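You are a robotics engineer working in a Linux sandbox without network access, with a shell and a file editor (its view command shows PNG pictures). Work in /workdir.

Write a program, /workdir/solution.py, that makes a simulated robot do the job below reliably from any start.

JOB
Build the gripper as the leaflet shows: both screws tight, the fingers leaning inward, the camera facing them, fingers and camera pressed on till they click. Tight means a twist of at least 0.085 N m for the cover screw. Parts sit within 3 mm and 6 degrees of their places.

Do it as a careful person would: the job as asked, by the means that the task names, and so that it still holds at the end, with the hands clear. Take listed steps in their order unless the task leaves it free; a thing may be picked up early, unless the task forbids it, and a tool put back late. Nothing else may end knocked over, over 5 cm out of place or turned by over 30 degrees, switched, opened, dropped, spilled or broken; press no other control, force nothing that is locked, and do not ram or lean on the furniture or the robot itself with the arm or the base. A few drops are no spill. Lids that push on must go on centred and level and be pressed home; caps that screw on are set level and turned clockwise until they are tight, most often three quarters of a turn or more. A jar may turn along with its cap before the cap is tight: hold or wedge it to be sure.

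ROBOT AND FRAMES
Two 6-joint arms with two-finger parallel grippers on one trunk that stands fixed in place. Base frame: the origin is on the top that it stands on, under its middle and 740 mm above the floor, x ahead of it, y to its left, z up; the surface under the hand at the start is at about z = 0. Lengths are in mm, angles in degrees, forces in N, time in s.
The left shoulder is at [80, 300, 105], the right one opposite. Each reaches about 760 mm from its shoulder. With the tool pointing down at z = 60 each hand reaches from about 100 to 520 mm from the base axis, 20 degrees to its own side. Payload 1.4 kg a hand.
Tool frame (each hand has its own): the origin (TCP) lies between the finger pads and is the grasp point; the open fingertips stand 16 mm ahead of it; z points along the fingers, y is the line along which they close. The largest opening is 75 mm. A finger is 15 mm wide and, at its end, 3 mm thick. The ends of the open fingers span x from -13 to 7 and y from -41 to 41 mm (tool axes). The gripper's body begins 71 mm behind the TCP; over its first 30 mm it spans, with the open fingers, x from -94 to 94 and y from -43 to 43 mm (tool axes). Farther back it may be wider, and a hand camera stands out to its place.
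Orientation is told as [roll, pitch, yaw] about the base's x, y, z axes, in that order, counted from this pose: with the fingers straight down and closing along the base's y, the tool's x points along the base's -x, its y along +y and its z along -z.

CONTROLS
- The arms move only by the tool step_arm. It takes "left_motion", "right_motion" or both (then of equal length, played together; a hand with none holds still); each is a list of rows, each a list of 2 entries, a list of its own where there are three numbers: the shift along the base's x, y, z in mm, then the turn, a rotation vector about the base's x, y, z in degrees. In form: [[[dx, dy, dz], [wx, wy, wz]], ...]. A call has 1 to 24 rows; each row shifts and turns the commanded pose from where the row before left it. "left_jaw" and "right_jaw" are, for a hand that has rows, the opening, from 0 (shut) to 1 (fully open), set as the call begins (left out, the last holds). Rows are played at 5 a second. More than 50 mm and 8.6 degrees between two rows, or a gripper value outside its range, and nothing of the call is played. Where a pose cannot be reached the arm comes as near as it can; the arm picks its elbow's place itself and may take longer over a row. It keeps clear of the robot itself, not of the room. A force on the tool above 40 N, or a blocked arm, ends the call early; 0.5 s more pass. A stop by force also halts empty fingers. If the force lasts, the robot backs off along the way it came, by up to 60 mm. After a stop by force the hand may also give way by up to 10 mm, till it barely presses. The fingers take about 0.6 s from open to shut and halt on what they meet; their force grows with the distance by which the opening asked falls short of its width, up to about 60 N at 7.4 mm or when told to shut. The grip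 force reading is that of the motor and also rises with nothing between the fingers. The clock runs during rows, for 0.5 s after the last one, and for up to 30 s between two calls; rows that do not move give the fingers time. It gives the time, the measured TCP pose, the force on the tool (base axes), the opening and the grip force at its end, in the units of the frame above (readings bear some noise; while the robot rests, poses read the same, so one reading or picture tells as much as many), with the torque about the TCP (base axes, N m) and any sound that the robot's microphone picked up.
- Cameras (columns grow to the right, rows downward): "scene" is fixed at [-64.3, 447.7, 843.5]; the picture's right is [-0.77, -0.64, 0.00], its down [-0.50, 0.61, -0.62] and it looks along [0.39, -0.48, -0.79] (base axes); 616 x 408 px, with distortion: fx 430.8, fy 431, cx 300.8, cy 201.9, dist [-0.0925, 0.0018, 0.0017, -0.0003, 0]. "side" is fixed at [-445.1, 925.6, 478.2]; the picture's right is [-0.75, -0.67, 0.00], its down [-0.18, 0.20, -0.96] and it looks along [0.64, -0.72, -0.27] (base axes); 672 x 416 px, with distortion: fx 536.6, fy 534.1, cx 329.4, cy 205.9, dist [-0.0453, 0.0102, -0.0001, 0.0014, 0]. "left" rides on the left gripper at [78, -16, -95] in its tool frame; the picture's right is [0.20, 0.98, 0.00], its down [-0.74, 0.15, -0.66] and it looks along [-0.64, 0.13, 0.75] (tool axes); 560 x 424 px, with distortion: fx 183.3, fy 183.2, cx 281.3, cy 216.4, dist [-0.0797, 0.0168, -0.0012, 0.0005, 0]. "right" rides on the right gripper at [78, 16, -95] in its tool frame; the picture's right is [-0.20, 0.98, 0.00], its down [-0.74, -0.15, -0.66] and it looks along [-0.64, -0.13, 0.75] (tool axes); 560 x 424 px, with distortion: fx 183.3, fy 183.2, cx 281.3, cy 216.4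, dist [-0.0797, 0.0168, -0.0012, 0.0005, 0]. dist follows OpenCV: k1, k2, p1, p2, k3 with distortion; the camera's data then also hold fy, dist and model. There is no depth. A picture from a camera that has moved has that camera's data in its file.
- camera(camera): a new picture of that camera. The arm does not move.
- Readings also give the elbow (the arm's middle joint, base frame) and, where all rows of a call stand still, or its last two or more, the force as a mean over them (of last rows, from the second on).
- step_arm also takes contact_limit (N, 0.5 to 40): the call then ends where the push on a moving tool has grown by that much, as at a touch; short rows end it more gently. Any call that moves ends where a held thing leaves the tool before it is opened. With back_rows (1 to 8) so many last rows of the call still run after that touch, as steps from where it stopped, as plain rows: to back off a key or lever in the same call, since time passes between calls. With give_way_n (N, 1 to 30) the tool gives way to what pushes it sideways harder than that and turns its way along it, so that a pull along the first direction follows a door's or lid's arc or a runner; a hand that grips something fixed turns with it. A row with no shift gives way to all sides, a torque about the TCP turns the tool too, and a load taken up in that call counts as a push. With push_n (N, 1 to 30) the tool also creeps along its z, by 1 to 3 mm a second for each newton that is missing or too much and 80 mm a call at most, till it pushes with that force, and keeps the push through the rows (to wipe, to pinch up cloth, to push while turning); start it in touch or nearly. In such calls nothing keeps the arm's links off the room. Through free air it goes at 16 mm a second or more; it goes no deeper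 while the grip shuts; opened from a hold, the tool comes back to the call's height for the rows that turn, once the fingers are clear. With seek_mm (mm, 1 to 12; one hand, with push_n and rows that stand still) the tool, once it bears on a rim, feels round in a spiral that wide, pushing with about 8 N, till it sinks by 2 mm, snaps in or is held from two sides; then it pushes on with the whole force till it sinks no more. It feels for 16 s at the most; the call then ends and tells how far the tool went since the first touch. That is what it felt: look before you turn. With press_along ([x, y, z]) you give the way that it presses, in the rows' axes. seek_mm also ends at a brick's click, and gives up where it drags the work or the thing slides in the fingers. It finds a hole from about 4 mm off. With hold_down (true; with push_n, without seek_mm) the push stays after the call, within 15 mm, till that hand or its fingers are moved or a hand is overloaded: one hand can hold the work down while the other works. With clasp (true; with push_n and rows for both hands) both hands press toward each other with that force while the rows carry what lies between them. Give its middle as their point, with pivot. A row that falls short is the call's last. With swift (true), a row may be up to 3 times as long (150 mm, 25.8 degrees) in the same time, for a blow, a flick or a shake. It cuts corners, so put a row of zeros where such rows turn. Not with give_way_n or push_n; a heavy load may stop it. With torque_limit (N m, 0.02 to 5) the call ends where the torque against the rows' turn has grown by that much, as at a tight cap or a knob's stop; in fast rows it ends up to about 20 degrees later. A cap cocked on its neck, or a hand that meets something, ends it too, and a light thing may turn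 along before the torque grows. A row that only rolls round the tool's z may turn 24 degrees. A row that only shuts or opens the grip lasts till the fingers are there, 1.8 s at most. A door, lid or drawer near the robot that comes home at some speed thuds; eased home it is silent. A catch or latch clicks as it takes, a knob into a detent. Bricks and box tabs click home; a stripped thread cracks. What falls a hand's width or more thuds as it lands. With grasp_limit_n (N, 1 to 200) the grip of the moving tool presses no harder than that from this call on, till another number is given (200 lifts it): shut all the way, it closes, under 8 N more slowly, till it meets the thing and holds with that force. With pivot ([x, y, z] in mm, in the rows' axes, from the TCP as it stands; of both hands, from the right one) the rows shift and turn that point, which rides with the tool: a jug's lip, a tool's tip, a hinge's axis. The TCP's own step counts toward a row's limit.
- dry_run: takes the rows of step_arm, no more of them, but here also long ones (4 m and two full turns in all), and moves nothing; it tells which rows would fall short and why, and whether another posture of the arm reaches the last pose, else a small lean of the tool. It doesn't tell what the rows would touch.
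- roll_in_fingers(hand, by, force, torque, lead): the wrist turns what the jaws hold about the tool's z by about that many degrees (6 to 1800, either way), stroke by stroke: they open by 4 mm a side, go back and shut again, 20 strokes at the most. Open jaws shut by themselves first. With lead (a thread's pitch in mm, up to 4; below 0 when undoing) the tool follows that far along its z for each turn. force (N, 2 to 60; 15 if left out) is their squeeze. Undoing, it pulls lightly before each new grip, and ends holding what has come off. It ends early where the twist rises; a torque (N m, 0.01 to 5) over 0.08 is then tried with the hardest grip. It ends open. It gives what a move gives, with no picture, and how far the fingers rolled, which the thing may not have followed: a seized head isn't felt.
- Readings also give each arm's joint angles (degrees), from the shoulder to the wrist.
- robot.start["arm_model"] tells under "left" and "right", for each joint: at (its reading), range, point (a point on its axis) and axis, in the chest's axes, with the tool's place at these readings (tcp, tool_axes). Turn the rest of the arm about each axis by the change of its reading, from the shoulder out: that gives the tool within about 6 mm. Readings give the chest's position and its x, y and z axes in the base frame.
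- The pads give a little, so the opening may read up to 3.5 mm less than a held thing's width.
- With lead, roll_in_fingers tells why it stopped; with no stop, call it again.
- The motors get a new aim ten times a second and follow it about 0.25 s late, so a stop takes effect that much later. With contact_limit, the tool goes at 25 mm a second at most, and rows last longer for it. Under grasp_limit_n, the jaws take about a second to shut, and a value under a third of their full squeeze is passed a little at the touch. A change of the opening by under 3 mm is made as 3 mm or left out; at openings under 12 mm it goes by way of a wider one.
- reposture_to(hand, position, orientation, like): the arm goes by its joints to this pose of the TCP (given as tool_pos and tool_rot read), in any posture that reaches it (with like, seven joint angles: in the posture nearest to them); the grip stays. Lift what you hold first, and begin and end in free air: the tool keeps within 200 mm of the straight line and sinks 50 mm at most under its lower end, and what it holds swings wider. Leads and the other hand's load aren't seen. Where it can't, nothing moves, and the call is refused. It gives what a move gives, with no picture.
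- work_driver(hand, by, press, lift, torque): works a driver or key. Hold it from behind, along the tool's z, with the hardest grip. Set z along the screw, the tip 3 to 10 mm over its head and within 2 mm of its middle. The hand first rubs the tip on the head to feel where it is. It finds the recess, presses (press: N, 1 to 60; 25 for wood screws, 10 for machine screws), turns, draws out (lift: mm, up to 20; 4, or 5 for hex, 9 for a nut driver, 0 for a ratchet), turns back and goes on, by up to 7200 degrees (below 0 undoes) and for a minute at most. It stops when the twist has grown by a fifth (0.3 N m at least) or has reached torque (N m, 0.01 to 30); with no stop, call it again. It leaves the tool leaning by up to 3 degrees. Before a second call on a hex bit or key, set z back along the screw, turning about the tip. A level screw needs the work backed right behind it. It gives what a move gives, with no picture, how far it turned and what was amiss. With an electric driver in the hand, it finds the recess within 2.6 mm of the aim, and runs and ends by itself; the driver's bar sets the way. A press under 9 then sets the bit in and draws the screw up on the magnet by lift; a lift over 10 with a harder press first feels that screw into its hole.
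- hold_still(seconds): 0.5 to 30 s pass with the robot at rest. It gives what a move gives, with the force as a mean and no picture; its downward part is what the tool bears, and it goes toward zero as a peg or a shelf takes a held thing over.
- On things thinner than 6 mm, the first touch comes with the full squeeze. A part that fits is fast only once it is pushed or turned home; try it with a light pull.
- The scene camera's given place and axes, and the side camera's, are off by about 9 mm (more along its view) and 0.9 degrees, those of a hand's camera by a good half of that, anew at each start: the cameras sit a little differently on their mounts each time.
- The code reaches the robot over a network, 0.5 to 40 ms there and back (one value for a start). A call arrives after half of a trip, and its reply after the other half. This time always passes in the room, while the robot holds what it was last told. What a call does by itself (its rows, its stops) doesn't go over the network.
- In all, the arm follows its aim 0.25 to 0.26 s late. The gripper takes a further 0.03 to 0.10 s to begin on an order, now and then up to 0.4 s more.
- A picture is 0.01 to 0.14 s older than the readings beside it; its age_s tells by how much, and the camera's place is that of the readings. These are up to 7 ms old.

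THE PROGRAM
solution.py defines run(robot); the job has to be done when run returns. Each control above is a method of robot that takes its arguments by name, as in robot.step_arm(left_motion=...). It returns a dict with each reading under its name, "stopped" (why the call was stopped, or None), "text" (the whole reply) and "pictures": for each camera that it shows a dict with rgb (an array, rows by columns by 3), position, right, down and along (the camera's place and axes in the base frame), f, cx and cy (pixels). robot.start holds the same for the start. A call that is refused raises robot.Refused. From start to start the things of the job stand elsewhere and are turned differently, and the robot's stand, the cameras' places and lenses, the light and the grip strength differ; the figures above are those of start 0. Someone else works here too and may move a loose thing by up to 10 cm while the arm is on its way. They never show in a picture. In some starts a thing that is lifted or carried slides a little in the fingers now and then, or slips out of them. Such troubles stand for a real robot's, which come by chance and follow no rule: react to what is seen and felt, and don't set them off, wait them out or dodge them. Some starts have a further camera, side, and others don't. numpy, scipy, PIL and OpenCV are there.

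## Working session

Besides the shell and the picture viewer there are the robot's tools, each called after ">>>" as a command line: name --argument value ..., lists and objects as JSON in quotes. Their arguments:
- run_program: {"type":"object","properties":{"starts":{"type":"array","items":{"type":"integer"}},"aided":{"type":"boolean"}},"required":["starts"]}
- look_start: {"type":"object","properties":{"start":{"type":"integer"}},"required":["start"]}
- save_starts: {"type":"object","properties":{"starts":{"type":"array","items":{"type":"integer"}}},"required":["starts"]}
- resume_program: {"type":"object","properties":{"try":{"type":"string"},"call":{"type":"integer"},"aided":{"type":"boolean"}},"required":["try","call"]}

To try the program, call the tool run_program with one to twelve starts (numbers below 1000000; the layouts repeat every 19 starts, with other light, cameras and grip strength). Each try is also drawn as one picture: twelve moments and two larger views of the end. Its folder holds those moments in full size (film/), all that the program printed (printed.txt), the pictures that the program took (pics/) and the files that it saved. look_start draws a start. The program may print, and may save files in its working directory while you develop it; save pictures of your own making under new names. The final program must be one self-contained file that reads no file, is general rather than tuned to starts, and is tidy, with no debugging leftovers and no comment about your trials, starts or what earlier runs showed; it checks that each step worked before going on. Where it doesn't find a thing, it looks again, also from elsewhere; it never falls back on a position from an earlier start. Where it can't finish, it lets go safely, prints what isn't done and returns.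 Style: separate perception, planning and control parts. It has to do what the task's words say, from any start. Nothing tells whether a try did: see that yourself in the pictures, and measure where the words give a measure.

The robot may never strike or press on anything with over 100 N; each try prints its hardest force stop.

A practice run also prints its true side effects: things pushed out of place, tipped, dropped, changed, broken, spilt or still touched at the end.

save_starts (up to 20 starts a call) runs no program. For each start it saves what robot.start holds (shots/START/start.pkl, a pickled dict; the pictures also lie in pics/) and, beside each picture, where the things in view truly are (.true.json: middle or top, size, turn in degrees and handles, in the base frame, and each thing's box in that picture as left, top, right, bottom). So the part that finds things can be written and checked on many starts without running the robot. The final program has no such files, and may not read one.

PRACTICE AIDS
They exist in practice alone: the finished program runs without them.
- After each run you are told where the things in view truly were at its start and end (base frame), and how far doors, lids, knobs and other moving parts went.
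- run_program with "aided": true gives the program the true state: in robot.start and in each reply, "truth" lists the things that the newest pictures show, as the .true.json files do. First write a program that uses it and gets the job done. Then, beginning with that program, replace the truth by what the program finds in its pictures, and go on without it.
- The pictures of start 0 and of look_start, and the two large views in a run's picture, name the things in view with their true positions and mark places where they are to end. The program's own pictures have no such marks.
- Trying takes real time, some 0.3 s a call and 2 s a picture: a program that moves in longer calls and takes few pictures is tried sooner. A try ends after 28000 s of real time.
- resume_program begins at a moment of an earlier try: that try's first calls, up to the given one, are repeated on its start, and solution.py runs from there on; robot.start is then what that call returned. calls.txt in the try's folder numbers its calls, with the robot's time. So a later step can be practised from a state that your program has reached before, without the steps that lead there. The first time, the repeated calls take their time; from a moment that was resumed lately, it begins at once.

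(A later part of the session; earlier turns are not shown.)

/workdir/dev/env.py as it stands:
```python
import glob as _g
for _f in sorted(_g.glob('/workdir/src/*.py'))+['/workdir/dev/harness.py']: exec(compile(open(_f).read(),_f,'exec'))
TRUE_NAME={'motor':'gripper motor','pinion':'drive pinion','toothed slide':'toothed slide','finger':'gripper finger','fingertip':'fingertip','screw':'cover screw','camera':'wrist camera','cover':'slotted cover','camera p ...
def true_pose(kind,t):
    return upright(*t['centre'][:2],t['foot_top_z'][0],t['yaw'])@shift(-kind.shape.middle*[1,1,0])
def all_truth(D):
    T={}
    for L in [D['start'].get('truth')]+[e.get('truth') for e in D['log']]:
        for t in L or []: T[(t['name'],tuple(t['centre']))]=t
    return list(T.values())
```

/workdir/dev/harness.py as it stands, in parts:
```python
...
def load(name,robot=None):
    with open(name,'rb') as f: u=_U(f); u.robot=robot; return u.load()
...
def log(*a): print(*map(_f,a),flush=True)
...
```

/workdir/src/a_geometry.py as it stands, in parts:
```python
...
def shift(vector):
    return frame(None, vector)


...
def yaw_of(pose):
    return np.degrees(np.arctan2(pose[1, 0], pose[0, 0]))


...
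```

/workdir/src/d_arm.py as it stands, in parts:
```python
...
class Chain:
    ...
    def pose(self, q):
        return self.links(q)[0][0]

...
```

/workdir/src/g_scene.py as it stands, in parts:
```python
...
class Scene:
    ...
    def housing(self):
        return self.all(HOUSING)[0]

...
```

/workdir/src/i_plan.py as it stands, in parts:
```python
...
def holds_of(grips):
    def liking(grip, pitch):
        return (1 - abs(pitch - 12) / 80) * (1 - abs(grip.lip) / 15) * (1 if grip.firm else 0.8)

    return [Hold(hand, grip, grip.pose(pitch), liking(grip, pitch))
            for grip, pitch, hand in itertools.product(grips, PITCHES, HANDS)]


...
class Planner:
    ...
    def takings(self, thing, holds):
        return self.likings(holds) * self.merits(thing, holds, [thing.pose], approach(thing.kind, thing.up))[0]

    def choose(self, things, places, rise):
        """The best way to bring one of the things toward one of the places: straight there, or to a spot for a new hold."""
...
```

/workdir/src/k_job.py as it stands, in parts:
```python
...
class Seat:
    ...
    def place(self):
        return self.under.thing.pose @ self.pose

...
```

```bash
cd /workdir; cat src/f_belief.py src/c_parts.py
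```

```text
# ----------------------------------------------------------------------------
# Perception: where the hands, their cameras and the things truly are
# ----------------------------------------------------------------------------

HANDS = ("left", "right")


def read_pose(reading, hand):
    axes = Rotation.from_euler("xyz", reading[hand + "_tool_rot"], degrees=True).as_matrix()
    return frame(axes @ TOOL_DOWN, reading[hand + "_tool_pos"])


def camera_pose(data):
    return frame(orthonormal(np.array([data["right"], data["down"], data["along"]]).T), data["position"])


def spread(*sigmas):
    return np.diag(np.square(np.array(sigmas, float)))


def level_spread(kind, pose, *sigmas):
    """The covariance of a thing's pose, given for its middle along and about the level and the upright axes."""
    into = adjoint(frame(pose[:3, :3].T, kind.shape.middle))
    return into @ spread(*sigmas) @ into.T


@dataclass(eq=False)
class Thing:
    """Its pose is in the base frame, or in the tool frame while a hand holds it.

    It is clear if no other pose looks much the same.
    """
    kind: Kind
    pose: np.ndarray
    rows: slice
    hand: str = None
    fitted: bool = False
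    clear: bool = True

    @property
    def points(self):
        """A few points spread over it."""
        points = self.kind.shape.point
        return apply(self.pose, points[::len(points) // 24 + 1])

    @property
    def middle(self):
        return apply(self.pose, self.kind.shape.middle)

    @property
    def up(self):
        return self.pose[2, :3]

    @property
    def standing(self):
        return self.up[2] > 0.99


class Belief:
    """A Kalman filter over the arms' errors, the cameras' mounts and the things' poses.

    An arm's errors are its joints' offsets, their play, and the misplacement of its foot.
    """
    SAG = [0, 0.85, -1.7, 1.5, 0, 0] + [0] * 6 + [0, 0, -6, 0, -0.85, 0]
    OFFSET = [0.5, 0.35, 0.5, 2.5, 1.2, 2.5]
    PLAY = [0.1, 0.03, 0.03, 0.06, 0.06, 0.07]
    FADE = [0.5, 15, 15, 15, 10, 5]
    FOOT = [12, 4, 2.5, 0.3, 0.3, 0.01]

    def __init__(self, start):
        chest = shift(start["chest position"])
        self.chains = {hand: Chain(start["arm_model"][hand], chest) for hand in HANDS}
        self.mounts = {hand: inv(read_pose(start, hand)) @ camera_pose(start["pictures"][hand]) for hand in HANDS}
        self.errors = {hand: np.array(self.SAG) for hand in HANDS}
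        self.last = {hand: self.posture(start, hand) for hand in HANDS}
        self.things = []
        self.cov = np.zeros((0, 0))
        self.arm_rows = {hand: self._grow(spread(*self.OFFSET, *self.PLAY, *self.FOOT)) for hand in HANDS}
        self.mount_rows = {hand: self._grow(spread(4, 4, 6, 0.3, 0.3, 0.3)) for hand in HANDS}
        for hand in HANDS:
            self.absorb(partial(self.tool, hand, self.last[hand]), read_pose(start, hand), spread(0.4, 0.4, 0.3, 0, 0, 0))

    def _grow(self, block):
        size = len(self.cov)
        self.cov = np.pad(self.cov, (0, len(block)))
        self.cov[size:, size:] = block
        return slice(size, len(self.cov))

    def posture(self, reading, hand):
        """The joint angles that give the pose as it is read."""
        angles = np.array(reading[hand + "_joint angles"])[JOINTS]
        return self.chains[hand].solve(read_pose(reading, hand), angles)[0][0]

    def add(self, kind, pose, doubt):
        self.things.append(Thing(kind, pose, self._grow(doubt)))
        return self.things[-1]

    def reset(self, thing, pose, doubt, hand=None):
        self.cov[thing.rows], self.cov[:, thing.rows] = 0, 0
        self.cov[thing.rows, thing.rows] = doubt
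        thing.pose, thing.hand = pose, hand

    def loosen(self, thing, doubt):
        self.cov[thing.rows, thing.rows] += doubt

    def loosen_jointly(self, things, sigma):
        """Allows for one and the same shift of all the things, each along its own x."""
        rows = [thing.rows.start for thing in things]
        self.cov[np.ix_(rows, rows)] += sigma ** 2

    def relabel(self, thing, turn):
        """Gives a thing other axes, in which it looks the same."""
        into = adjoint(inv(turn))
        thing.pose = thing.pose @ turn
        self.cov[thing.rows] = into @ self.cov[thing.rows]
        self.cov[:, thing.rows] = self.cov[:, thing.rows] @ into.T

    def moved(self, hand, posture):
        """Lets the play of the joints fade as the arm moves on."""
        kept = np.exp(-norm(posture - self.last[hand]) / np.array(self.FADE))
        rows = np.arange(6, 12) + self.arm_rows[hand].start
        self.errors[hand][6:12] *= kept
        self.cov[rows] *= kept[:, None]
        self.cov[:, rows] *= kept
        self.cov[rows, rows] += (1 - kept ** 2) * np.square(self.PLAY)
        self.last[hand] = posture

    def arm(self, hand):
        """The arm as it truly moves for given readings of its joints."""
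        chain, errors = self.chains[hand], self.errors[hand]
        return chain.corrected(shift(chain.foot) @ nudge(errors[12:]) @ shift(-chain.foot), errors[:6] + errors[6:12])

    def tool(self, hand, posture):
        """The tool's true pose, and how that depends on what the filter holds."""
        arm = self.arm(hand)
        tool = arm.pose(posture)
        by_joint = (arm.rates(posture, tool[:3, 3]).reshape(6, 2, 3) @ tool[:3, :3]).reshape(6, 6).T
        slope = np.zeros((6, len(self.cov)))
        slope[:, self.arm_rows[hand]] = np.hstack([by_joint, by_joint, adjoint(inv(tool) @ shift(arm.foot))])
        return tool, slope

    def camera(self, hand, posture):
        tool, slope = self.tool(hand, posture)
        slope = adjoint(inv(self.mounts[hand])) @ slope
        slope[:, self.mount_rows[hand]] += np.eye(6)
        return tool @ self.mounts[hand], slope

    def located(self, thing, postures):
        pose, slope = thing.pose, np.zeros((6, len(self.cov)))
        if thing.hand:
            tool, slope = self.tool(thing.hand, postures[thing.hand])
            pose, slope = tool @ thing.pose, adjoint(inv(thing.pose)) @ slope
        slope[:, thing.rows] += np.eye(6)
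        return pose, slope

    def relative(self, thing, other, postures):
        """The thing's pose in the other's axes."""
        (pose, slope), (base, by_base) = self.located(thing, postures), self.located(other, postures)
        pose = inv(base) @ pose
        return pose, slope - adjoint(inv(pose)) @ by_base

    def hand_over(self, thing, hand, postures):
        """From now on the thing goes with that hand, or with the table if there is none."""
        pose, slope = self.located(thing, postures)
        if hand:
            tool, by_tool = self.tool(hand, postures[hand])
            pose = inv(tool) @ pose
            slope = slope - adjoint(inv(pose)) @ by_tool
        link = slope @ self.cov
        self.cov[thing.rows], self.cov[:, thing.rows] = link, link.T
        self.cov[thing.rows, thing.rows] = link @ slope.T
        thing.pose, thing.hand = pose, hand

    def seen(self, thing, picture):
        """The thing's pose in the camera's axes."""
        camera, by_camera = self.camera(picture.hand, picture.postures[picture.hand])
        pose, slope = self.located(thing, picture.postures)
        pose = inv(camera) @ pose
        return pose, slope - adjoint(inv(pose)) @ by_camera

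    def seen_hand(self, hand):
        slope = np.zeros((6, len(self.cov)))
        slope[:, self.mount_rows[hand]] = -adjoint(self.mounts[hand])
        return inv(self.mounts[hand]), slope

    def aim(self, picture):
        """Tells a picture where it was taken from."""
        picture.eye = inv(self.mounts[picture.hand])
        picture.view = inv(self.camera(picture.hand, picture.postures[picture.hand])[0])

    def _apply(self, step):
        for hand in HANDS:
            self.errors[hand] = self.errors[hand] + step[self.arm_rows[hand]]
            self.mounts[hand] = self.mounts[hand] @ nudge(step[self.mount_rows[hand]])
        for thing in self.things:
            thing.pose = thing.pose @ nudge(step[thing.rows])

    def absorb(self, predict, pose, information, pull=np.zeros(6)):
        """Takes in a measured pose; predict gives the expected one and its slope."""
        total = np.zeros(len(self.cov))
        for _ in range(2):
            expected, slope = predict()
            link = self.cov @ slope.T
            gain = link @ np.linalg.inv(np.eye(6) + information @ slope @ link)
            step = gain @ (pull + information @ (as_step(inv(expected) @ pose) + slope @ total))
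            self._apply(step - total)
            total = step
        self.cov -= gain @ information @ link.T
        self.cov = (self.cov + self.cov.T) / 2

    def assume(self, predict, pose, sigmas, about=(0, 0, 0)):
        """Takes in that a pose is known, to within sigmas for shifts of a point and turns about it."""
        into = adjoint(shift(np.negative(about)))
        self.absorb(predict, pose, into.T @ np.diag(1 / np.square(sigmas)) @ into)

    def in_hand(self, thing):
        slope = np.zeros((6, len(self.cov)))
        slope[:, thing.rows] = np.eye(6)
        return thing.pose, slope

    def clamp(self, thing, hold):
        """Takes in that the jaws have centred a part and squared it to their pads."""
        grip = hold.grip
        axes = grip.base @ shift([0, 0, grip.bite / 2])
        if not grip.flat:
            axes[:3, :3] = np.c_[np.cross(axes[:3, 1], EZ), axes[:3, 1], EZ]
        away = as_step(inv(thing.pose @ axes) @ inv(hold.pose) @ axes)
        squared = np.array([0, 1, 0, 1, 0, grip.flat])
        pose = thing.pose @ axes @ nudge(away * squared) @ inv(axes)
        self.loosen(thing, adjoint(axes) @ spread(0.25, 30, 0.25, 30, 0.5, 30 if grip.flat else 1.5) @ adjoint(axes).T)
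        into = adjoint(inv(axes))
        self.absorb(partial(self.in_hand, thing), pose, into.T @ np.diag(squared * 25.0) @ into)

    def surprise(self, predict, pose, information):
        """By how many standard deviations a measured pose misses the expected one."""
        expected, slope = predict()
        miss = as_step(inv(expected) @ pose)
        return np.sqrt(miss @ np.linalg.solve(np.eye(6) + information @ slope @ self.cov @ slope.T, information @ miss))


# ----------------------------------------------------------------------------
# The parts
# ----------------------------------------------------------------------------

WOOD, DARK, PALE, BLUE, TEAL, GOLD, ORANGE, RED, BLACK = range(9)
TRAY, RIM, LID = 52.05, 62.55, 66.5
FORWARD = frame(rot([90, 0, 0]))


def chamfered(length, width, bottom, top, chamfer, at=(0, 0), radius=0.0):
    outline = oblong(length, width, radius, at)
    return [ring(outline, bottom), ring(outline, top - chamfer),
            ring(oblong(length - 2 * chamfer, width - 2 * chamfer, 0.6 * radius, at), top)]


def eared_outline():
    body, ear = oblong(124, 63, 4), oblong(22, 80, 5.7)
    return np.vstack([body[:4], [[11, 31.5]], ear[:8], [[-11, 31.5]], body[4:12],
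                      [[-11, -31.5]], ear[8:], [[11, -31.5]], body[12:]])


def housing_shape():
    shape = Shape().prism(oblong(159.1, 121.2, at=(0, 9.05)), 0, 8, paint=PALE, mute=(0,))
    for x, y in itertools.product((70, -70), (60.05, -41.95)):
        shape.prism(disc(8.5, (x, y), 12), 8, 12, kind="boss", paint=DARK, soft=(1,))
    shape.prism(eared_outline(), 20.1, RIM, paint=PALE)
    shape.prism(oblong(111, 47.8), TRAY, RIM, kind="pocket", paint=PALE, soft=(0,))
    shape.prism(oblong(40.55, 24.6), 25, TRAY, kind="pocket", paint=PALE, mute=(0,))
    for k in (1, -1):
        shape.prism(disc(6.3, (0, 32 * k), 12), RIM - 10, RIM, kind="pocket", paint=PALE, mute=(0,))
        shape.prism(disc(4.1, (50 * k, 27.5 * k), 8), RIM, RIM + 3.3, kind="boss", paint=PALE, soft=(0, 1))
    shape.prism(oblong(22.15, 18.25, at=(0, 53)), 20.1, TRAY, paint=PALE)
    shape.prism(oblong(14.3, 8.35, at=(0, 53)), 30, TRAY, kind="pocket", paint=PALE, mute=(0,))
    return shape.finish(2.5)


def motor_shape():
    shape = Shape().prism(oblong(40, 24.2, 1.5), 0, 27, paint=DARK)
    shape.prism(disc(14.2), 27, 28.2, kind="boss", paint=PALE, soft=(0,))
    shape.loft(chamfered(6.1, 6.1, 28.2, 38, 1.25), kind="boss", paint=PALE, soft=(1,))
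    return shape.finish(1.2)


def pinion_shape():
    tooth = np.array([[9.55, -1.42], [12, -1.46], [14, -0.55], [14, 0.55], [12, 1.46], [9.55, 1.42]])
    outline = np.vstack([tooth @ rot([0, 0, 30 * k])[:2, :2].T for k in range(12)])
    return Shape().prism(outline, 0, 8.9, paint=GOLD).prism(oblong(6.4, 6.4), 0, 8.9, kind="bore", paint=GOLD).finish(1)


def rack_shape():
    """Its origin lies under the peg."""
    outline = [[-54, -23.5], [8, -23.5], [8, 8.05], [-8, 8.05], [-8, -14.45]]
    for x in -14 - 2 * np.pi * np.arange(7):
        outline += [[x + 2.3, -14.45], [x + 0.67, -10.03], [x - 0.67, -10.03], [max(x - 2.3, -54), -14.45]]
    shape = Shape().prism(outline, 0, 9.9, paint=BLUE)
    return shape.loft(chamfered(10, 12, 9.9, 28, 1.5), kind="boss", paint=BLUE, soft=(1,)).finish(1.2)


def cover_shape():
    shape = Shape().prism(eared_outline(), 0, 3.9, paint=PALE)
    for k in (1, -1):
        for outline in (disc(6.7, (0, 32 * k), 12), disc(4.7, (50 * k, 27.5 * k), 10), oblong(30.9, 13, at=(36 * k, 0))):
            shape.prism(outline, 0, 3.9, kind="bore", paint=PALE)
    knob = [ring(disc(d, sides=24), z) for d, z in ((21.9, 3.9), (21.9, 14.6), (20, 16))]
    return shape.loft(knob, kind="boss", paint=PALE, soft=(0, 1, 2)).finish(2)


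def screw_shape():
    """A little slimmer than it is, as blur makes a black thing look."""
    shape = Shape().loft([ring(disc(d), z) for d, z in ((4.3, 0.2), (5.2, 0.8), (5.2, 12))], paint=BLACK, soft=(0, 1, 2))
    shape.loft([ring(disc(d), z) for d, z in ((9.5, 12), (9.5, 17.3), (8.6, 17.8))], paint=BLACK, soft=(1, 2))
    return shape.prism(disc(5.2), 15, 17.8, kind="pocket", paint=BLACK, mute=(0,), soft=(1,)).finish(0.8)


def finger_shape():
    """Its origin lies under its socket, and it leans toward -x."""
    foot = oblong(20, 22.1)
    shape = Shape().loft([ring(foot, 0), ring(foot, 18.1), ring(oblong(10, 16, at=(-19, 0)), 46.5)], paint=DARK)
    shape.prism(oblong(6, 10, at=(-19, 0)), 46.5, 60, kind="boss", paint=DARK)
    return shape.socket(10.3, 12.3, 12.5, DARK).finish(1.2)


def tip_shape():
    shape = Shape().loft(chamfered(14, 18, 0, 23, 2, radius=2), paint=ORANGE, soft=(1, 2))
    return shape.socket(6.3, 10.3, 14, ORANGE).finish(1)


def post_shape():
    return Shape().loft([ring(oblong(11.6, 5.6), 0), *chamfered(14, 8, 1.2, 85, 1.2)], paint=PALE, soft=(1, 2)).finish(1.5)


def camera_shape():
    """Its lens looks along -y."""
    shape = Shape().loft(chamfered(42, 24, 0, 34, 1.5, radius=3), paint=TEAL, soft=(1, 2)).socket(14.3, 8.3, 10, TEAL)
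    return shape.prism(disc(17.6, (0, 20.2)), 12, 20, kind="boss", paint=DARK, soft=(1,), pose=FORWARD).finish(1.2)


def holder_shape():
    return Shape().prism(oblong(170, 60), 0, 26, paint=PALE).finish(3)


def key_shape():
    """Only its handle."""
    return Shape().prism(oblong(16, 56), 92, 106, paint=RED).finish(2)


def box(length, width, bottom, top, at=(0, 0)):
    return np.array([[at[0] - length / 2, at[1] - width / 2, bottom], [at[0] + length / 2, at[1] + width / 2, top]])


@dataclass(eq=False)
class Kind:
    """A sort of thing. It looks the same when turned by period, and also upside down if it flips.

    How such a thing lies is told by its "up": the direction in its own axes that points upward.
    """
    name: str
    shape: Shape
    colour: int
    period: float
    boxes: list
    count: int = 1
    flips: bool = False

    @cached_property
    def likenesses(self):
        """The motions after which it looks and fits the same."""
        turns = np.array([upright(0, 0, 0, turn) for turn in np.arange(0, 360, self.period or 15)])
        return np.vstack([turns, turns @ turned_about(self.shape.middle, [180, 0, 0])]) if self.flips else turns

    def alignment(self, pose, other):
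        """The likeness that turns a pose most nearly as the other is turned."""
        return self.likenesses[((pose @ self.likenesses) * other)[:, :3, :3].sum((1, 2)).argmax()]

    def unlike(self, pose, other):
        """The angle between two of its poses, as far as it shows."""
        return norm(rotvec((inv(other) @ pose @ self.alignment(pose, other))[:3, :3]))

    def apart(self, ups, up):
        """The angles between some ways to lie and another, as far as they show."""
        return angle_between(np.expand_dims(ups, -2), self.likenesses[:, :3, :3] @ up).min(-1)

    def lying(self, up):
        """Its pose on a level surface, with its middle over the origin."""
        axes = levelling(up)
        return frame(axes, [*-(axes @ self.shape.middle)[:2], -(self.shape.hull @ axes[2]).min()])

    @cached_property
    def centre(self):
        """Its centre of gravity."""
        return np.average(np.mean(self.boxes, 1), 0, [np.prod(high - low) for low, high in self.boxes])

    def toppled(self, ups):
        """How it comes to rest on a level surface, let go in each of these ways."""
        levers = self.centre - self.shape.hull
        for step in np.geomspace(0.06, 0.004, 500):
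            lever = levers[(ups @ levers.T).argmax(1)]
            ups = unit(ups - step * unit(lever - ups * (lever * ups).sum(1, keepdims=True)))
        return -self.shape.facets[(ups @ self.shape.facets.T).argmin(1)]

    @cached_property
    def rests(self):
        """The ways in which it is likely to lie, the upright one first."""
        ends, counts = np.unique(self.toppled(directions(1000)), axis=0, return_counts=True)
        rests = [EZ]
        for up in ends[np.argsort(-counts)]:
            if counts[self.apart(ends, up) < 12].sum() > 15 and self.apart(rests, up).min() > 12:
                rests.append(up)
        return rests


HOUSING = Kind("housing", housing_shape(), PALE, 360,
               [box(159, 121, 0, 8, (0, 9)), box(22, 18, 20, TRAY, (0, 53)), box(124, 63, 8, TRAY)]
               + [box(124, 7.6, TRAY, RIM, (0, 27.7 * k)) for k in (1, -1)]
               + [box(6.5, 63, TRAY, RIM, (58.75 * k, 0)) for k in (1, -1)]
               + [box(22, 9, 20, RIM, (0, 35.5 * k)) for k in (1, -1)]
               + [box(4, 4, RIM, RIM + 3.3, (50 * k, 27.5 * k)) for k in (1, -1)]
               + [box(8.5, 8.5, 8, 12, at) for at in itertools.product((70, -70), (60, -42))])
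HOLDER = Kind("tool holder", holder_shape(), PALE, 180, [box(170, 60, 0, 26)])
MOTOR = Kind("motor", motor_shape(), DARK, 180, [box(40, 24, 0, 27), box(6, 6, 27, 38)])
PINION = Kind("pinion", pinion_shape(), GOLD, 90, [box(28, 14, 0, 9), box(14, 28, 0, 9), box(23, 23, 0, 9)], flips=True)
RACK = Kind("toothed slide", rack_shape(), BLUE, 360,
            [box(62, 13.5, 0, 10, (-23, -16.75)), box(16, 31.5, 0, 10, (0, -7.75)), box(10, 12, 10, 28)], 2)
COVER = Kind("cover", cover_shape(), PALE, 180, [box(124, 63, 0, 4), box(22, 80, 0, 4), box(20, 20, 4, 16)])
SCREW = Kind("screw", screw_shape(), BLACK, 0, [box(5, 5, 0, 12), box(9, 9, 12, 18)], 2)
FINGER = Kind("finger", finger_shape(), DARK, 360,
              [box(20, 22, 0, 20), box(23, 21.5, 20, 29, (-4, 0)), box(20, 20, 29, 38, (-10.5, 0)),
               box(17, 18, 38, 46.5, (-16, 0)), box(6, 10, 46.5, 60, (-19, 0))], 2)
TIP = Kind("fingertip", tip_shape(), ORANGE, 180, [box(14, 18, 0, 23)], 2)
POST = Kind("camera post", post_shape(), PALE, 180, [box(14, 8, 0, 85)], flips=True)
CAMERA = Kind("camera", camera_shape(), TEAL, 360, [box(42, 24, 0, 34), box(17, 8, 11.5, 29, (0, -16))])
KEY = Kind("key", key_shape(), RED, 180, [box(20, 60, 88, 108), box(8, 8, 22, 88)])


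JAW_PROFILE = np.array([[15.5, -4.3, 0, 2.75], [0.5, -17.9, 0, 5.3], [-11.3, -28.9, 0.8, 7.5],
                        [-31.5, -47.5, 2.1, 15.8], [-50.5, -67.6, 3.5, 24], [-64, -94, 3.5, 25], [-74, -94, 3.5, 25]])
JAW_FRONT = 6.6


def jaw_shape(side):
    """The robot's own finger on that side of the tool, the jaws being shut."""
    rings = [ring((np.array([[JAW_FRONT, inner], [JAW_FRONT, outer], [rear, outer], [rear, inner]]) * [1, side])[::side], z)
             for z, rear, inner, outer in JAW_PROFILE[::-1]]
    return Shape().loft(rings[2:], paint=DARK, mute=(0, 1, 2, 3)).loft(rings[:3], kind="cover").finish(1.5)


JAWS = {side: jaw_shape(side) for side in (1, -1)}
PALM = Shape().prism(oblong(102, 90, at=(-44, 0)), -100, -56).prism(disc(64, (-44, 0), 8), -200, -100).finish(50)
```

```bash
cd /workdir; cat dev/harness.py; cat dev/wrapper_solution.py; cat dev/sub.py; ls runs/042_start7 | head -50
```

```text
"dev harness: exec'd after the src files"
import pickle,time,os,json,sys
np.set_printoptions(suppress=True,linewidth=170,precision=2)
T0=time.time()
class Spy:
    "counts calls, keeps truth"
    def __init__(s,robot,n=0): s._r=robot; s.wait={}; s.n=n; s.start=robot.start; s.Refused=robot.Refused; s.truth=None; s.all=[(0,robot.start.get('truth') or [])] if robot.start else []
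    def __getattr__(s,k):
        f=getattr(s._r,k)
        def g(**a):
            t0=time.time(); r=f(**a); s.n+=1; s.wait[k]=round(s.wait.get(k,0)+time.time()-t0,1)
            odd={k:v for k,v in r.items() if v and not k.startswith(('left_','right_','left joints','right joints','chest','text','truth','time_s','pictures','taken'))}
            if odd: print('  !',s.n,odd)
            if r.get('truth'):
                s.truth=r['truth']; s.all.append((s.n,r['truth']))
            return r
        return g
def _shared():
    S={k:v for k,v in globals().items() if isinstance(v,(Kind,type)) and k[0].isalpha() and getattr(v,'__module__',None)==Kind.__module__}
    return S
class _P(pickle.Pickler):
    def persistent_id(s,o):
        if isinstance(o,Spy): return 'robot'
        if isinstance(o,(Kind,type)):
            for k,v in s.sh.items():
                if v is o: return k
    def reducer_override(s,o):
        if isinstance(o,Picture):
            d=dict(o.__dict__); d['rgb']=d['rgb'].astype(np.uint8); d['_maps']={}
            return object.__new__,(Picture,),d
        return NotImplemented
class _U(pickle.Unpickler):
    def persistent_load(s,k): return s.robot if k=='robot' else globals()[k]
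def _set(self,d): self.__dict__.update(d); self.rgb=self.rgb.astype(np.float32)
Picture.__setstate__=_set
def save(o,name):
    with open(name,'wb') as f: p=_P(f); p.sh=_shared(); p.dump(o)
def load(name,robot=None):
    with open(name,'rb') as f: u=_U(f); u.robot=robot; return u.load()
def checkpoint(b,name):
    n=b.rig.robot.n; b.truths=b.rig.robot.all if name in('survey','stock') else None; save((n,b),f'ck_{name}.pkl'); print(f'== {name}: call {n}, t={b.rig.reading["time_s"]} real {time.time()-T0:.0f} cpu {time.process_time():.0f} wait {b.rig.robot.wait}')
def resume(robot,path):
    spy=Spy(robot); spy.n,b=load(path,spy)
    b.__dict__.setdefault('lost',[]); b.__dict__.setdefault('misleading',[]); b.planner.__dict__.setdefault('attempts',[])
    if not isinstance(b.lost,list): b.lost=[b.lost]
    if b.seats:
        old={s.name:s.thing for s in b.seats}; b.seats=leaflet(b.scene.all(HOUSING)[0])
        for s in b.seats: s.thing=old.get(s.name)
    return b
def overlay(b,picture,things,centre=None,half=45,size=450,draw=True):
    "zoomed crop with believed outlines"
    B=b.belief; B.aim(picture)
    c=apply(B.seen(things[0],picture)[0],things[0].kind.shape.middle) if centre is None else apply(picture.view,centre)
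    uv=picture.project(c); r=half*picture.focal[0]/c[2]; k=size/(2*r)
    M=np.array([[k,0,size/2-k*uv[0]],[0,k,size/2-k*uv[1]]])
    im=cv2.warpAffine((255*(picture.rgb/255)**.7).astype(np.uint8),M,(size,size),flags=cv2.INTER_CUBIC)
    for i,t in enumerate(things if draw else []):
        o=Outline(picture,t.kind.shape,B.seen(t,picture)[0],b.scene.occluders(picture,t))
        for p in o.pixel@M[:,:2].T+M[:,2]: cv2.circle(im,tuple(np.round(p*8).astype(int)),6,[(255,0,0),(0,255,0),(255,255,0),(255,0,255)][i%4],-1,cv2.LINE_AA,3)
    return im
def sheet(ims,cols,out='/tmp/a.png'):
    h=max(i.shape[0] for i in ims); w=max(i.shape[1] for i in ims); W=np.zeros((-(-len(ims)//cols)*h,cols*w,3),np.uint8)
    for k,i in enumerate(ims): W[k//cols*h:k//cols*h+i.shape[0],k%cols*w:k%cols*w+i.shape[1]]=i
    cv2.imwrite(out,W[...,::-1])
def sd(b,thing,other):
    p,s=b.belief.relative(thing,other,b.rig.postures); return np.sqrt(np.diag(s@b.belief.cov@s.T))
def _f(x):
    if isinstance(x,Grip): return f"G({yaw_of(x.base):.0f},w{x.width},lip{x.lip:.0f})"
    if isinstance(x,(float,np.floating)): return f'{x:.2f}'
    if isinstance(x,np.ndarray): return '['+' '.join(_f(v) for v in x)+']'
    if isinstance(x,(list,tuple)): return '('+','.join(_f(v) for v in x)+')'
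    return str(x)
def log(*a): print(*map(_f,a),flush=True)
SNAPS=[]
def snap(b,things,half=None):
    SNAPS.append(overlay(b,b.picture,things,half=half or things[0].kind.shape.radius+15,size=330))
    k=(len(SNAPS)-1)//12; sheet(SNAPS[12*k:],4,f'ov{k}.png')
def truly(b,kind):
    H=upright(*b.scene.all(HOUSING)[0].pose[:2,3],0,yaw_of(b.scene.all(HOUSING)[0].pose))
    log('truth',[(as_step(inv(H)@true_pose(kind,t))[[0,1,2,5]],{k:v for k,v in t.items() if k not in('name','centre','yaw','size','foot_top_z','box')}) for t in b.rig.robot.truth or [] if t['name']==TRUE_NAME[kind.name]])

def truth_of(b,thing):
    "true minus believed middle (base axes), yaw, tilt true/believed"
    P=b.belief.located(thing,b.rig.postures)[0]; c=apply(P,thing.kind.shape.middle)
    T=[t for t in b.rig.robot.truth or [] if t['name']==TRUE_NAME[thing.kind.name]]
    if not T: return 'T-'
    t=min(T,key=lambda t:norm(np.array(t['centre'])-c)); d=np.array(t['centre'])-c
    dy=wrap(t['yaw']-yaw_of(P),thing.kind.period) if thing.kind.period else 0
    return f"T[{d[0]:.1f} {d[1]:.1f} {d[2]:.1f} y{dy:.0f} t{t['tilt']}/{angle_between(P[:3,2],EZ):.0f}]"
def drive(robot,job,ck=None):
    "run job(b) with the log in a file; print only the gist"
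    import contextlib,traceback
    with open('log.txt','w',buffering=1) as f, contextlib.redirect_stdout(f):
        b=resume(robot,ck) if ck else Builder(Spy(robot))
        try: job(b); print('* FINISHED')
        except Exception as e:
            print('*',repr(e)); traceback.print_exc(file=f)
            try: checkpoint(b,'end')
            except Exception: pass
        b.withdraw()
    L=open('log.txt').read().split('\n'); names=tuple(s.name+':' for s in b.seats)
    print('\n'.join([l[:150] for l in L if l.startswith(names+('*',))][:30])); print([l for l in L if l.startswith('==')][-1:])
def pic_from(b,path,start,opening=20):
    "rebuild a Picture from a try's pics folder"
    d=json.load(open(path[:-4]+'.json')); d['rgb']=cv2.imread(path)[...,::-1].copy(); hand='left' if 'left' in os.path.basename(path) else 'right'
    mount=inv(read_pose(start,hand))@camera_pose(start['pictures'][hand]); q=b.belief.chains[hand].solve(camera_pose(d)@inv(mount))[0][0]
    P=Picture(d,hand,{**dict.fromkeys(HANDS,PARKED),hand:q},dict.fromkeys(HANDS,opening)); b.belief.aim(P); return P
def slides_truth(b):
    T=b.rig.robot.truth or []; g=lambda n:[t for t in T if t['name']==n]; out=[]
    for n,d in (('toothed slide',26),('gripper finger',58),('fingertip',34)):
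        if len(g(n))==2: out.append((abs(g(n)[0]['centre'][1]-g(n)[1]['centre'][1])-d)/2)
    return out,[wrap(t['yaw'],30) for t in g('drive pinion')]
import sys; sys.path.insert(0,'/workdir/dev')
from env import *
def run(robot):
    drive(robot,Builder.build)
def sub(f,a,b):
    f='/workdir/src/'+f; t=open(f).read(); assert t.count(a)==1,(f,a,t.count(a)); open(f,'w').write(t.replace(a,b))
def between(f,a,z,b):
    "replace from a up to (not including) z; z=None: to the end"
    f='/workdir/src/'+f; t=open(f).read(); assert t.count(a)==1,(f,a,t.count(a)); i=t.index(a); j=len(t) if z is None else t.index(z,i+len(a)); open(f,'w').write(t[:i]+b+t[j:])
calls.txt
ck_camera.pkl
ck_camerapost.pkl
ck_cover.pkl
ck_firstfinger.pkl
ck_firstfingertip.pkl
ck_firstscrew.pkl
ck_firstslide.pkl
ck_motor.pkl
ck_pinion.pkl
ck_secondfinger.pkl
ck_secondfingertip.pkl
ck_secondscrew.pkl
ck_secondslide.pkl
ck_stock.pkl
ck_survey.pkl
film
film.png
log.txt
ov0.png
ov1.png
ov2.png
ov3.png
ov4.png
ov5.png
pics
printed.txt
solution.py
```

```bash
cd /workdir; grep -n "" runs/042_start7/log.txt | tail -75 | cut -c1-330; cat dev/t35.py; cat dev/pl.py
```

```text
144:arrived (0.91,0.68,0.70) [-0.83 1.61 23.96] 21.40 T[-0.7 -0.4 0.6 y-0 t1/1]
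145:tried (0.92,0.77,0.70) [0.00 0.00] [-0.45 -0.31 10.86] [1.44 -0.50 3.76]
146:tried (0.90,0.68,0.68) [-0.00 0.00] [-0.00 0.04 4.24] [0.35 -0.11 0.04]
147:  ! 699 {'heard': 'snap'}
148:pushed 21.25 [1.13 0.85 -3.14] [-0.41 0.08 16.69] (snap)
149:relaxed [0.61 -0.71 -0.45] [-1.60 0.20 0.20]
150:drift (0.92) (None,0.90,None) (-0.06,-0.52) ((0.00,0.00,2.00),(0.00))
151:left (0.90,0.77) [0.02 -0.30 -0.05 0.00 0.08 -0.14] T[-0.8 0.1 0.6 y-0 t0/0]
152:The second finger is in place.
153:== secondfinger: call 705, t=1253.0 real 1731 cpu 97 wait {'step_arm': 1464.6, 'camera': 151.0}
154:first fingertip 0.78 right G(0,w18,lip0) 0.78 [0.00 -0.00 1.00] 1 False
155:over (0.62,0.85) False T[-2.0 -0.8 0.5 y-1 t0/0]
156:lifted [1.12 0.07 -0.40 0.01 -0.15 -0.01] (0.78) 16.40 T[-2.3 -1.0 -0.3 y-0 t0/0]
157:arrived (0.90,0.70,0.82) [1.61 0.13 22.47] 16.40 T[-0.9 -0.0 0.1 y0 t1/0]
158:tried (0.90,0.75,0.84) [0.00 0.00] [3.30 0.02 -1.61] [-0.29 0.17 7.41]
159:pushed 20.00 [3.65 -0.89 -3.81] [0.15 -0.43 20.61] ()
160:relaxed [0.84 -0.14 0.04] [1.50 0.90 1.20]
161:drift (0.90) (None,0.81,None,0.73) (1.72,1.16) ((1.00,1.00,64.00),(5.00))
162:drift (0.90) (None,0.77,None,0.82) (0.58,0.04) ((0.50,0.50,64.50),(5.00))
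163:left (0.90,0.94) [-0.01 0.18 0.05 -0.25 -0.00 -0.42] T[-0.8 -0.3 0.6 y-0 t0/0]
164:The first fingertip is in place.
165:== firstfingertip: call 745, t=1304.9 real 1829 cpu 100 wait {'step_arm': 1551.0, 'camera': 160.4}
166:second fingertip 0.78 right G(0,w18,lip0) 0.78 [-0.00 -0.00 1.00] 0 False
167:over (None,0.98) False T[-1.9 -0.1 0.5 y1 t0/0]
168:lifted [-0.26 0.16 0.20 0.03 -0.05 -0.01] (0.79) 16.40 T[-1.7 0.5 0.2 y1 t0/0]
169:arrived (None,0.78,0.82) [-0.07 0.53 25.44] 16.40 T[0.0 -0.7 0.7 y-0 t0/1]
170:tried (None,0.86,0.78) [0.00 0.00] [-2.05 0.43 0.43] [-0.10 0.46 7.51]
171:pushed 20.00 [-4.13 1.25 -4.96] [-1.08 -0.03 20.16] ()
172:relaxed [-0.01 0.80 -0.06] [2.60 1.40 2.80]
173:drift (None) (0.84,0.89,None,0.92) (0.84,-0.29) ((0.00,0.00,0.00),(0.00))
174:left (None,0.96) [-0.07 0.02 -0.57 -0.05 -0.05 0.07] T[-0.6 -0.6 0.8 y1 t0/0]
175:The second fingertip is in place.
176:== secondfingertip: call 773, t=1346.3 real 1912 cpu 102 wait {'step_arm': 1622.8, 'camera': 168.6}
177:camera post 0.50 left G(0,w8,lip0) 0.50 [0.00 0.00 1.00] 0 False
178:inspect camera post right 0
179:inspect camera post right 1
180:inspect camera post right 1
181:camera post: the left arm cannot reach that far
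182:
183:camera post 0.54 right G(30,w14.018289445406172,lip0) 0.54 [-0.00 -0.00 1.00] None ([229.96 -0.08],[-0.00 -0.00 1.00])
184:over (None,0.63) False T[0.1 -1.7 0.0 y-1 t0/0]
185:lifted [-0.54 -0.32 0.65 -0.01 0.01 0.00] (None) 7.10 T[-1.3 0.1 -0.2 y30 t1/0]
186:set down [2.08 2.63 -0.52 0.50 -0.27 0.10] [-0.07 -0.43 1.47]
187:recognised camera post 0.10 True [0.02 0.01 1.00] [233.48 1.44 41.44]
188:examined False T[-1.3 0.5 0.5 y30 t0/0]
189:hunt camera post [232.34 2.54 10.00] 4 ((0.43,(233.00,1.00,-2.00)),(0.28,(434.00,-22.00,73.00)),(0.24,(331.00,30.00,16.00)),(0.23,(414.00,-52.00,17.00)))
190:recognised camera post 0.31 True [0.01 0.01 1.00] [232.76 2.75 41.93]
191:examined True T[-1.7 0.2 0.7 y-1 t0/0]
192:camera post 0.90 left G(-90,w14,lip0) 0.90 [0.00 0.00 1.00] 1 False
193:over (0.79,0.83) False T[-1.1 0.7 0.7 y-3 t0/0]
194:lifted [-0.08 0.72 -1.16 0.01 0.06 -0.00] (0.75) 13.30 T[-0.8 -0.0 0.5 y-3 t1/0]
195:arrived (None,0.71) [-0.13 -2.71 33.85] 13.00 T[-0.9 -1.3 0.4 y-3 t0/0]
196:tried (None,0.76) [0.00 0.00] [0.60 0.07 19.31] [-0.87 0.57 1.57]
197:tried (None,0.85) [-0.00 0.00] [-0.62 0.67 16.14] [0.97 -1.24 1.10]
198:pushed 8.00 [-0.74 -0.15 -1.49] [-1.19 0.49 6.32] ()
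199:relaxed [-0.64 0.89 0.28] [0.90 -0.70 2.00]
200:left (None,0.87) [-0.22 0.04 0.23 0.07 -0.25 0.49] T[-0.6 -0.7 0.0 y-3 t0/0]
201:The camera post is in place.
202:== camerapost: call 879, t=1557.4 real 2199 cpu 117 wait {'step_arm': 1861.0, 'camera': 199.2}
203:camera 0.31 right G(-90,w42,lip0) 0.97 [-0.00 -0.00 1.00] None ([228.00 -3.46],[0.00 0.00 1.00])
204:over (None,0.87) False T[-1.6 0.9 0.0 y-1 t0/0]
205:lifted [-0.08 0.04 -1.22 -0.18 -0.01 -0.01] (0.92) 41.20 T[-2.1 -0.4 -0.1 y-1 t0/0]
206:set down [-0.40 -1.08 -0.83 0.06 0.14 0.10] [-0.22 0.20 2.27]
207:camera 0.78 left G(90,w42,lip0) 0.78 [0.00 -0.00 1.00] 0 False
208:over (0.80,0.72) False T[-1.3 0.8 0.0 y0 t0/0]
209:lifted [0.02 -0.52 0.15 0.08 -0.01 0.01] (0.74) 41.20 T[-1.7 0.5 -0.7 y0 t0/0]
210:arrived (None,0.87,0.74) [-0.89 -2.65 21.89] 41.20 T[-1.8 -0.9 -0.6 y-0 t1/0]
211:tried (None,0.86,0.72) [0.00 0.00] [0.11 0.79 2.71] [0.64 -0.97 0.51]
212:  ! 932 {'heard': 'snap'}
213:pushed 25.50 [-0.49 -4.41 -5.74] [-0.33 0.62 20.42] (snap)
214:relaxed [-0.05 0.11 0.55] [-0.10 -0.80 0.40]
215:left (None,0.81) [0.06 0.20 1.38 -0.24 0.12 0.05] T[-0.9 -0.8 -1.0 y-0 t0/0]
216:The camera is in place.
217:== camera: call 936, t=1641.2 real 2319 cpu 121 wait {'step_arm': 1965.0, 'camera': 211.6}
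218:* FINISHED
from env import *
import glob,sys
run=sys.argv[1]; ck=sys.argv[2]
n,b=load(f'/workdir/runs/{run}/ck_{ck}.pkl'); n0,b0=load(f'/workdir/runs/{run}/ck_stock.pkl')
import pickle
k=int(run.split('start')[1]); start=pickle.load(open(f'/workdir/shots/{k}/start.pkl','rb'))
for t in b.scene.all(SCREW):
    if not t.fitted: b.belief.things.remove(t)
files=sorted([f for f in glob.glob(f'/workdir/runs/{run}/pics/*.png') if f.endswith(('left.png','right.png'))],key=lambda f:int(os.path.basename(f).split('_')[0]))
info=[]
for f in files[2:]:
    d=json.load(open(f[:-4]+'.json')); hand='left' if 'left' in os.path.basename(f) else 'right'
    mount=inv(read_pose(start,hand))@camera_pose(start['pictures'][hand]); tool=camera_pose(d)@inv(mount)
    info.append((f,tool))
calls={int(l.split()[0]):l.split()[-1] for l in open(f'/workdir/runs/{run}/calls.txt')}
for place in eval(sys.argv[3]):
    close=[i for i,(f,tool) in enumerate(info) if norm(apply(inv(tool),place)-CLOSE_BY,axis=1).min()<16]
    groups=[]
    for i in close:
        if groups and i-groups[-1][-1]<=2: groups[-1].append(i)
        else: groups.append([i])
    for g in groups:
        if len(g)<3: continue
        P=[pic_from(b,info[i][0],start) for i in g[:4]]
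        for p in P: b.scene.follow(b.scene.housing,p)
        for p in P: b.belief.aim(p)
        s=b.scene.recognise(SCREW,shift(np.array(place)-[0,0,9]),P)
        fits=[fit_shape(p,SCREW.shape,p.view@s.pose,spread(.7,.7,.7,1.5,1.5,1.5),b.scene.occluders(p)) for p in P]
        log(place,os.path.basename(info[g[0]][0]),s.merit,s.pose[2,:3],apply(s.pose,SCREW.shape.middle),[f and (f.agreement,f.score,f.bare) for f in fits])
from ev import *
def plan(b,seat,limit=5):
    S=b.scene; P=b.planner; turns=seat.kind.likenesses; txt=seat.name.replace('first ','1').replace('second ','2')[:7]+':'; P.attempts=[]
    for k in range(limit):
        things=[t for t in S.all(seat.kind) if not t.fitted]
        places=seat.place@shift([0,0,seat.drop])@turns
        m=P.choose(things,places,seat.ledges[0]-seat.drop+12)
        if not m.thing: txt+='!!!'; m.thing=things[0]; break
        txt+=f'{m.hold.hand[0]}{m.merit:.2f}'+('>' if m.spot is not None else ''); P.attempts.append(m.hold)
        if m.spot is None: break
        end=seat.kind.toppled(m.spot[2:3,:3])[0]; a=angle_between(end,m.spot[2,:3])
        if a>2: txt+=f'({a:.0f}:{angle_between(end,EZ):.0f})'
        R=levelling(m.spot[:3,:3]@end)@m.spot[:3,:3]; L=seat.kind.lying(end); c=apply(m.spot,seat.kind.shape.middle)
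        m.thing.pose=frame(R@L[:3,:3].T,[*c[:2],0])@L; m.thing.pose=m.thing.pose@seat.kind.alignment(m.thing.pose,np.eye(4))
    else: txt+='???'
    return m.thing,txt
if __name__=='__main__':
  for s in sys.argv[1:]:
    t0=time.time(); n,b=load(f'/tmp/st{s}.pkl'); S=b.scene; TR=truths(b); P=b.planner; b.seats=leaflet(S.housing)
    for t in TR:
        if t['name']=='cover screw' and min(norm(th.pose[:2,3]-t['centre'][:2]) for th in S.all(SCREW))>8: S.belief.add(SCREW,true_pose(SCREW,t),np.eye(6))
    out=[]
    for seat in b.seats:
        thing,txt=plan(b,seat)
        thing.pose=seat.place; thing.fitted=True; seat.thing=thing
        if seat.kind is SCREW:
            thing.pose=thing.pose@shift([0,0,-THREAD]); h,tools=P.stroke(thing,thing.pose); txt+=f'[{h and h[0]}{len(tools)}]'
        out.append(txt)
    print(s,S.housing.pose[:2,3].round(),*out,round(time.time()-t0),flush=True)
```

```bash
cd /workdir/dev; cat > t40.py <<'E'
from env import *
n,b=load('/workdir/runs/042_start7/ck_secondfingertip.pkl')
S=b.scene;P=b.planner;P.attempts=[]
seat=b.seats[-2]; t=S.all(POST)[0]
log(t.pose[:3,3],yaw_of(t.pose),S.all(HOLDER)[0].pose[:3,3],yaw_of(S.all(HOLDER)[0].pose),S.all(KEY)[0].pose[:3,3],S.housing.pose[:3,3],yaw_of(S.housing.pose))
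holds=holds_of(GRIPS[POST])
for dz in (0,-1,-2,-3,2):
  p0=t.pose.copy(); t.pose=shift([0,0,dz])@p0
  take=P.takings(t,holds)
  log(dz,[(h.hand[0],h.grip,round(k,2)) for h,k in zip(holds,take) if k>0])
  m=P.choose([t],seat.place@POST.likenesses,32); log(m.merit,m.hold.hand,m.hold.grip,m.place)
  t.pose=p0
E
python t40.py; sed -n 770,800p ../runs/042_start7/calls.txt; ls ../runs/042_start7/pics | awk -F_ '$1>770 && $1<810' | grep png | head -30
```

```text
[507.43 -163.96 4.27] -71.59 [502.77 -149.59 -0.02] 108.03 [521.77 -208.30 3.97] [380.74 20.05 0.05] -89.88
0 ((l,G(0,w8,lip0),0.50),(r,G(90,w14,lip0),0.67),(r,G(90,w14,lip0),0.25),(r,G(90,w14,lip0),0.21),(r,G(90,w14,lip0),0.41),(r,G(90,w14,lip0),0.22))
0.50 left G(0,w8,lip0) 0
-1 ((l,G(0,w8,lip0),0.50),(r,G(90,w14,lip0),0.67),(r,G(90,w14,lip0),0.10),(r,G(90,w14,lip0),0.15),(r,G(90,w14,lip0),0.35),(r,G(90,w14,lip0),0.15))
0.50 left G(0,w8,lip0) 0
-2 ((l,G(0,w8,lip0),0.50),(r,G(90,w14,lip0),0.67),(r,G(90,w14,lip0),0.12),(r,G(90,w14,lip0),0.22),(r,G(90,w14,lip0),0.09))
0.50 left G(0,w8,lip0) 0
-3 ((l,G(0,w8,lip0),0.50),(r,G(90,w14,lip0),0.49),(r,G(90,w14,lip0),0.09),(r,G(90,w14,lip0),0.10),(r,G(90,w14,lip0),0.04))
0.50 left G(0,w8,lip0) 0
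2 ((l,G(0,w8,lip0),0.50),(r,G(90,w14,lip0),0.68),(r,G(90,w14,lip0),0.57),(r,G(90,w14,lip0),0.36),(r,G(90,w14,lip0),0.41),(r,G(90,w14,lip0),0.35))
0.57 right G(90,w14,lip0) 0
770 1342.7 s step_arm
771 1344.0 s step_arm
772 1346.3 s step_arm
773 1346.3 s camera
774 1350.6 s step_arm
775 1356.1 s step_arm
776 1357.0 s step_arm
777 1357.0 s camera
778 1362.3 s step_arm
779 1366.6 s step_arm
780 1366.6 s camera
781 1371.4 s step_arm
782 1371.4 s camera
783 1374.6 s step_arm
784 1374.6 s camera
785 1378.0 s step_arm
786 1382.9 s step_arm
787 1382.9 s camera
788 1384.7 s step_arm
789 1385.4 s step_arm
790 1385.5 s camera
791 1386.2 s step_arm
792 1386.9 s step_arm
793 1387.7 s step_arm
794 1388.4 s step_arm
795 1388.4 s camera
796 1390.0 s step_arm
797 1392.1 s step_arm
798 1392.1 s camera
799 1397.7 s step_arm
800 1397.7 s camera
772_right.png
776_right.png
778_right.png
785_right.png
795_right.png
798_right.png
802_right.png
804_right.png
806_right.png
809_right.png
```

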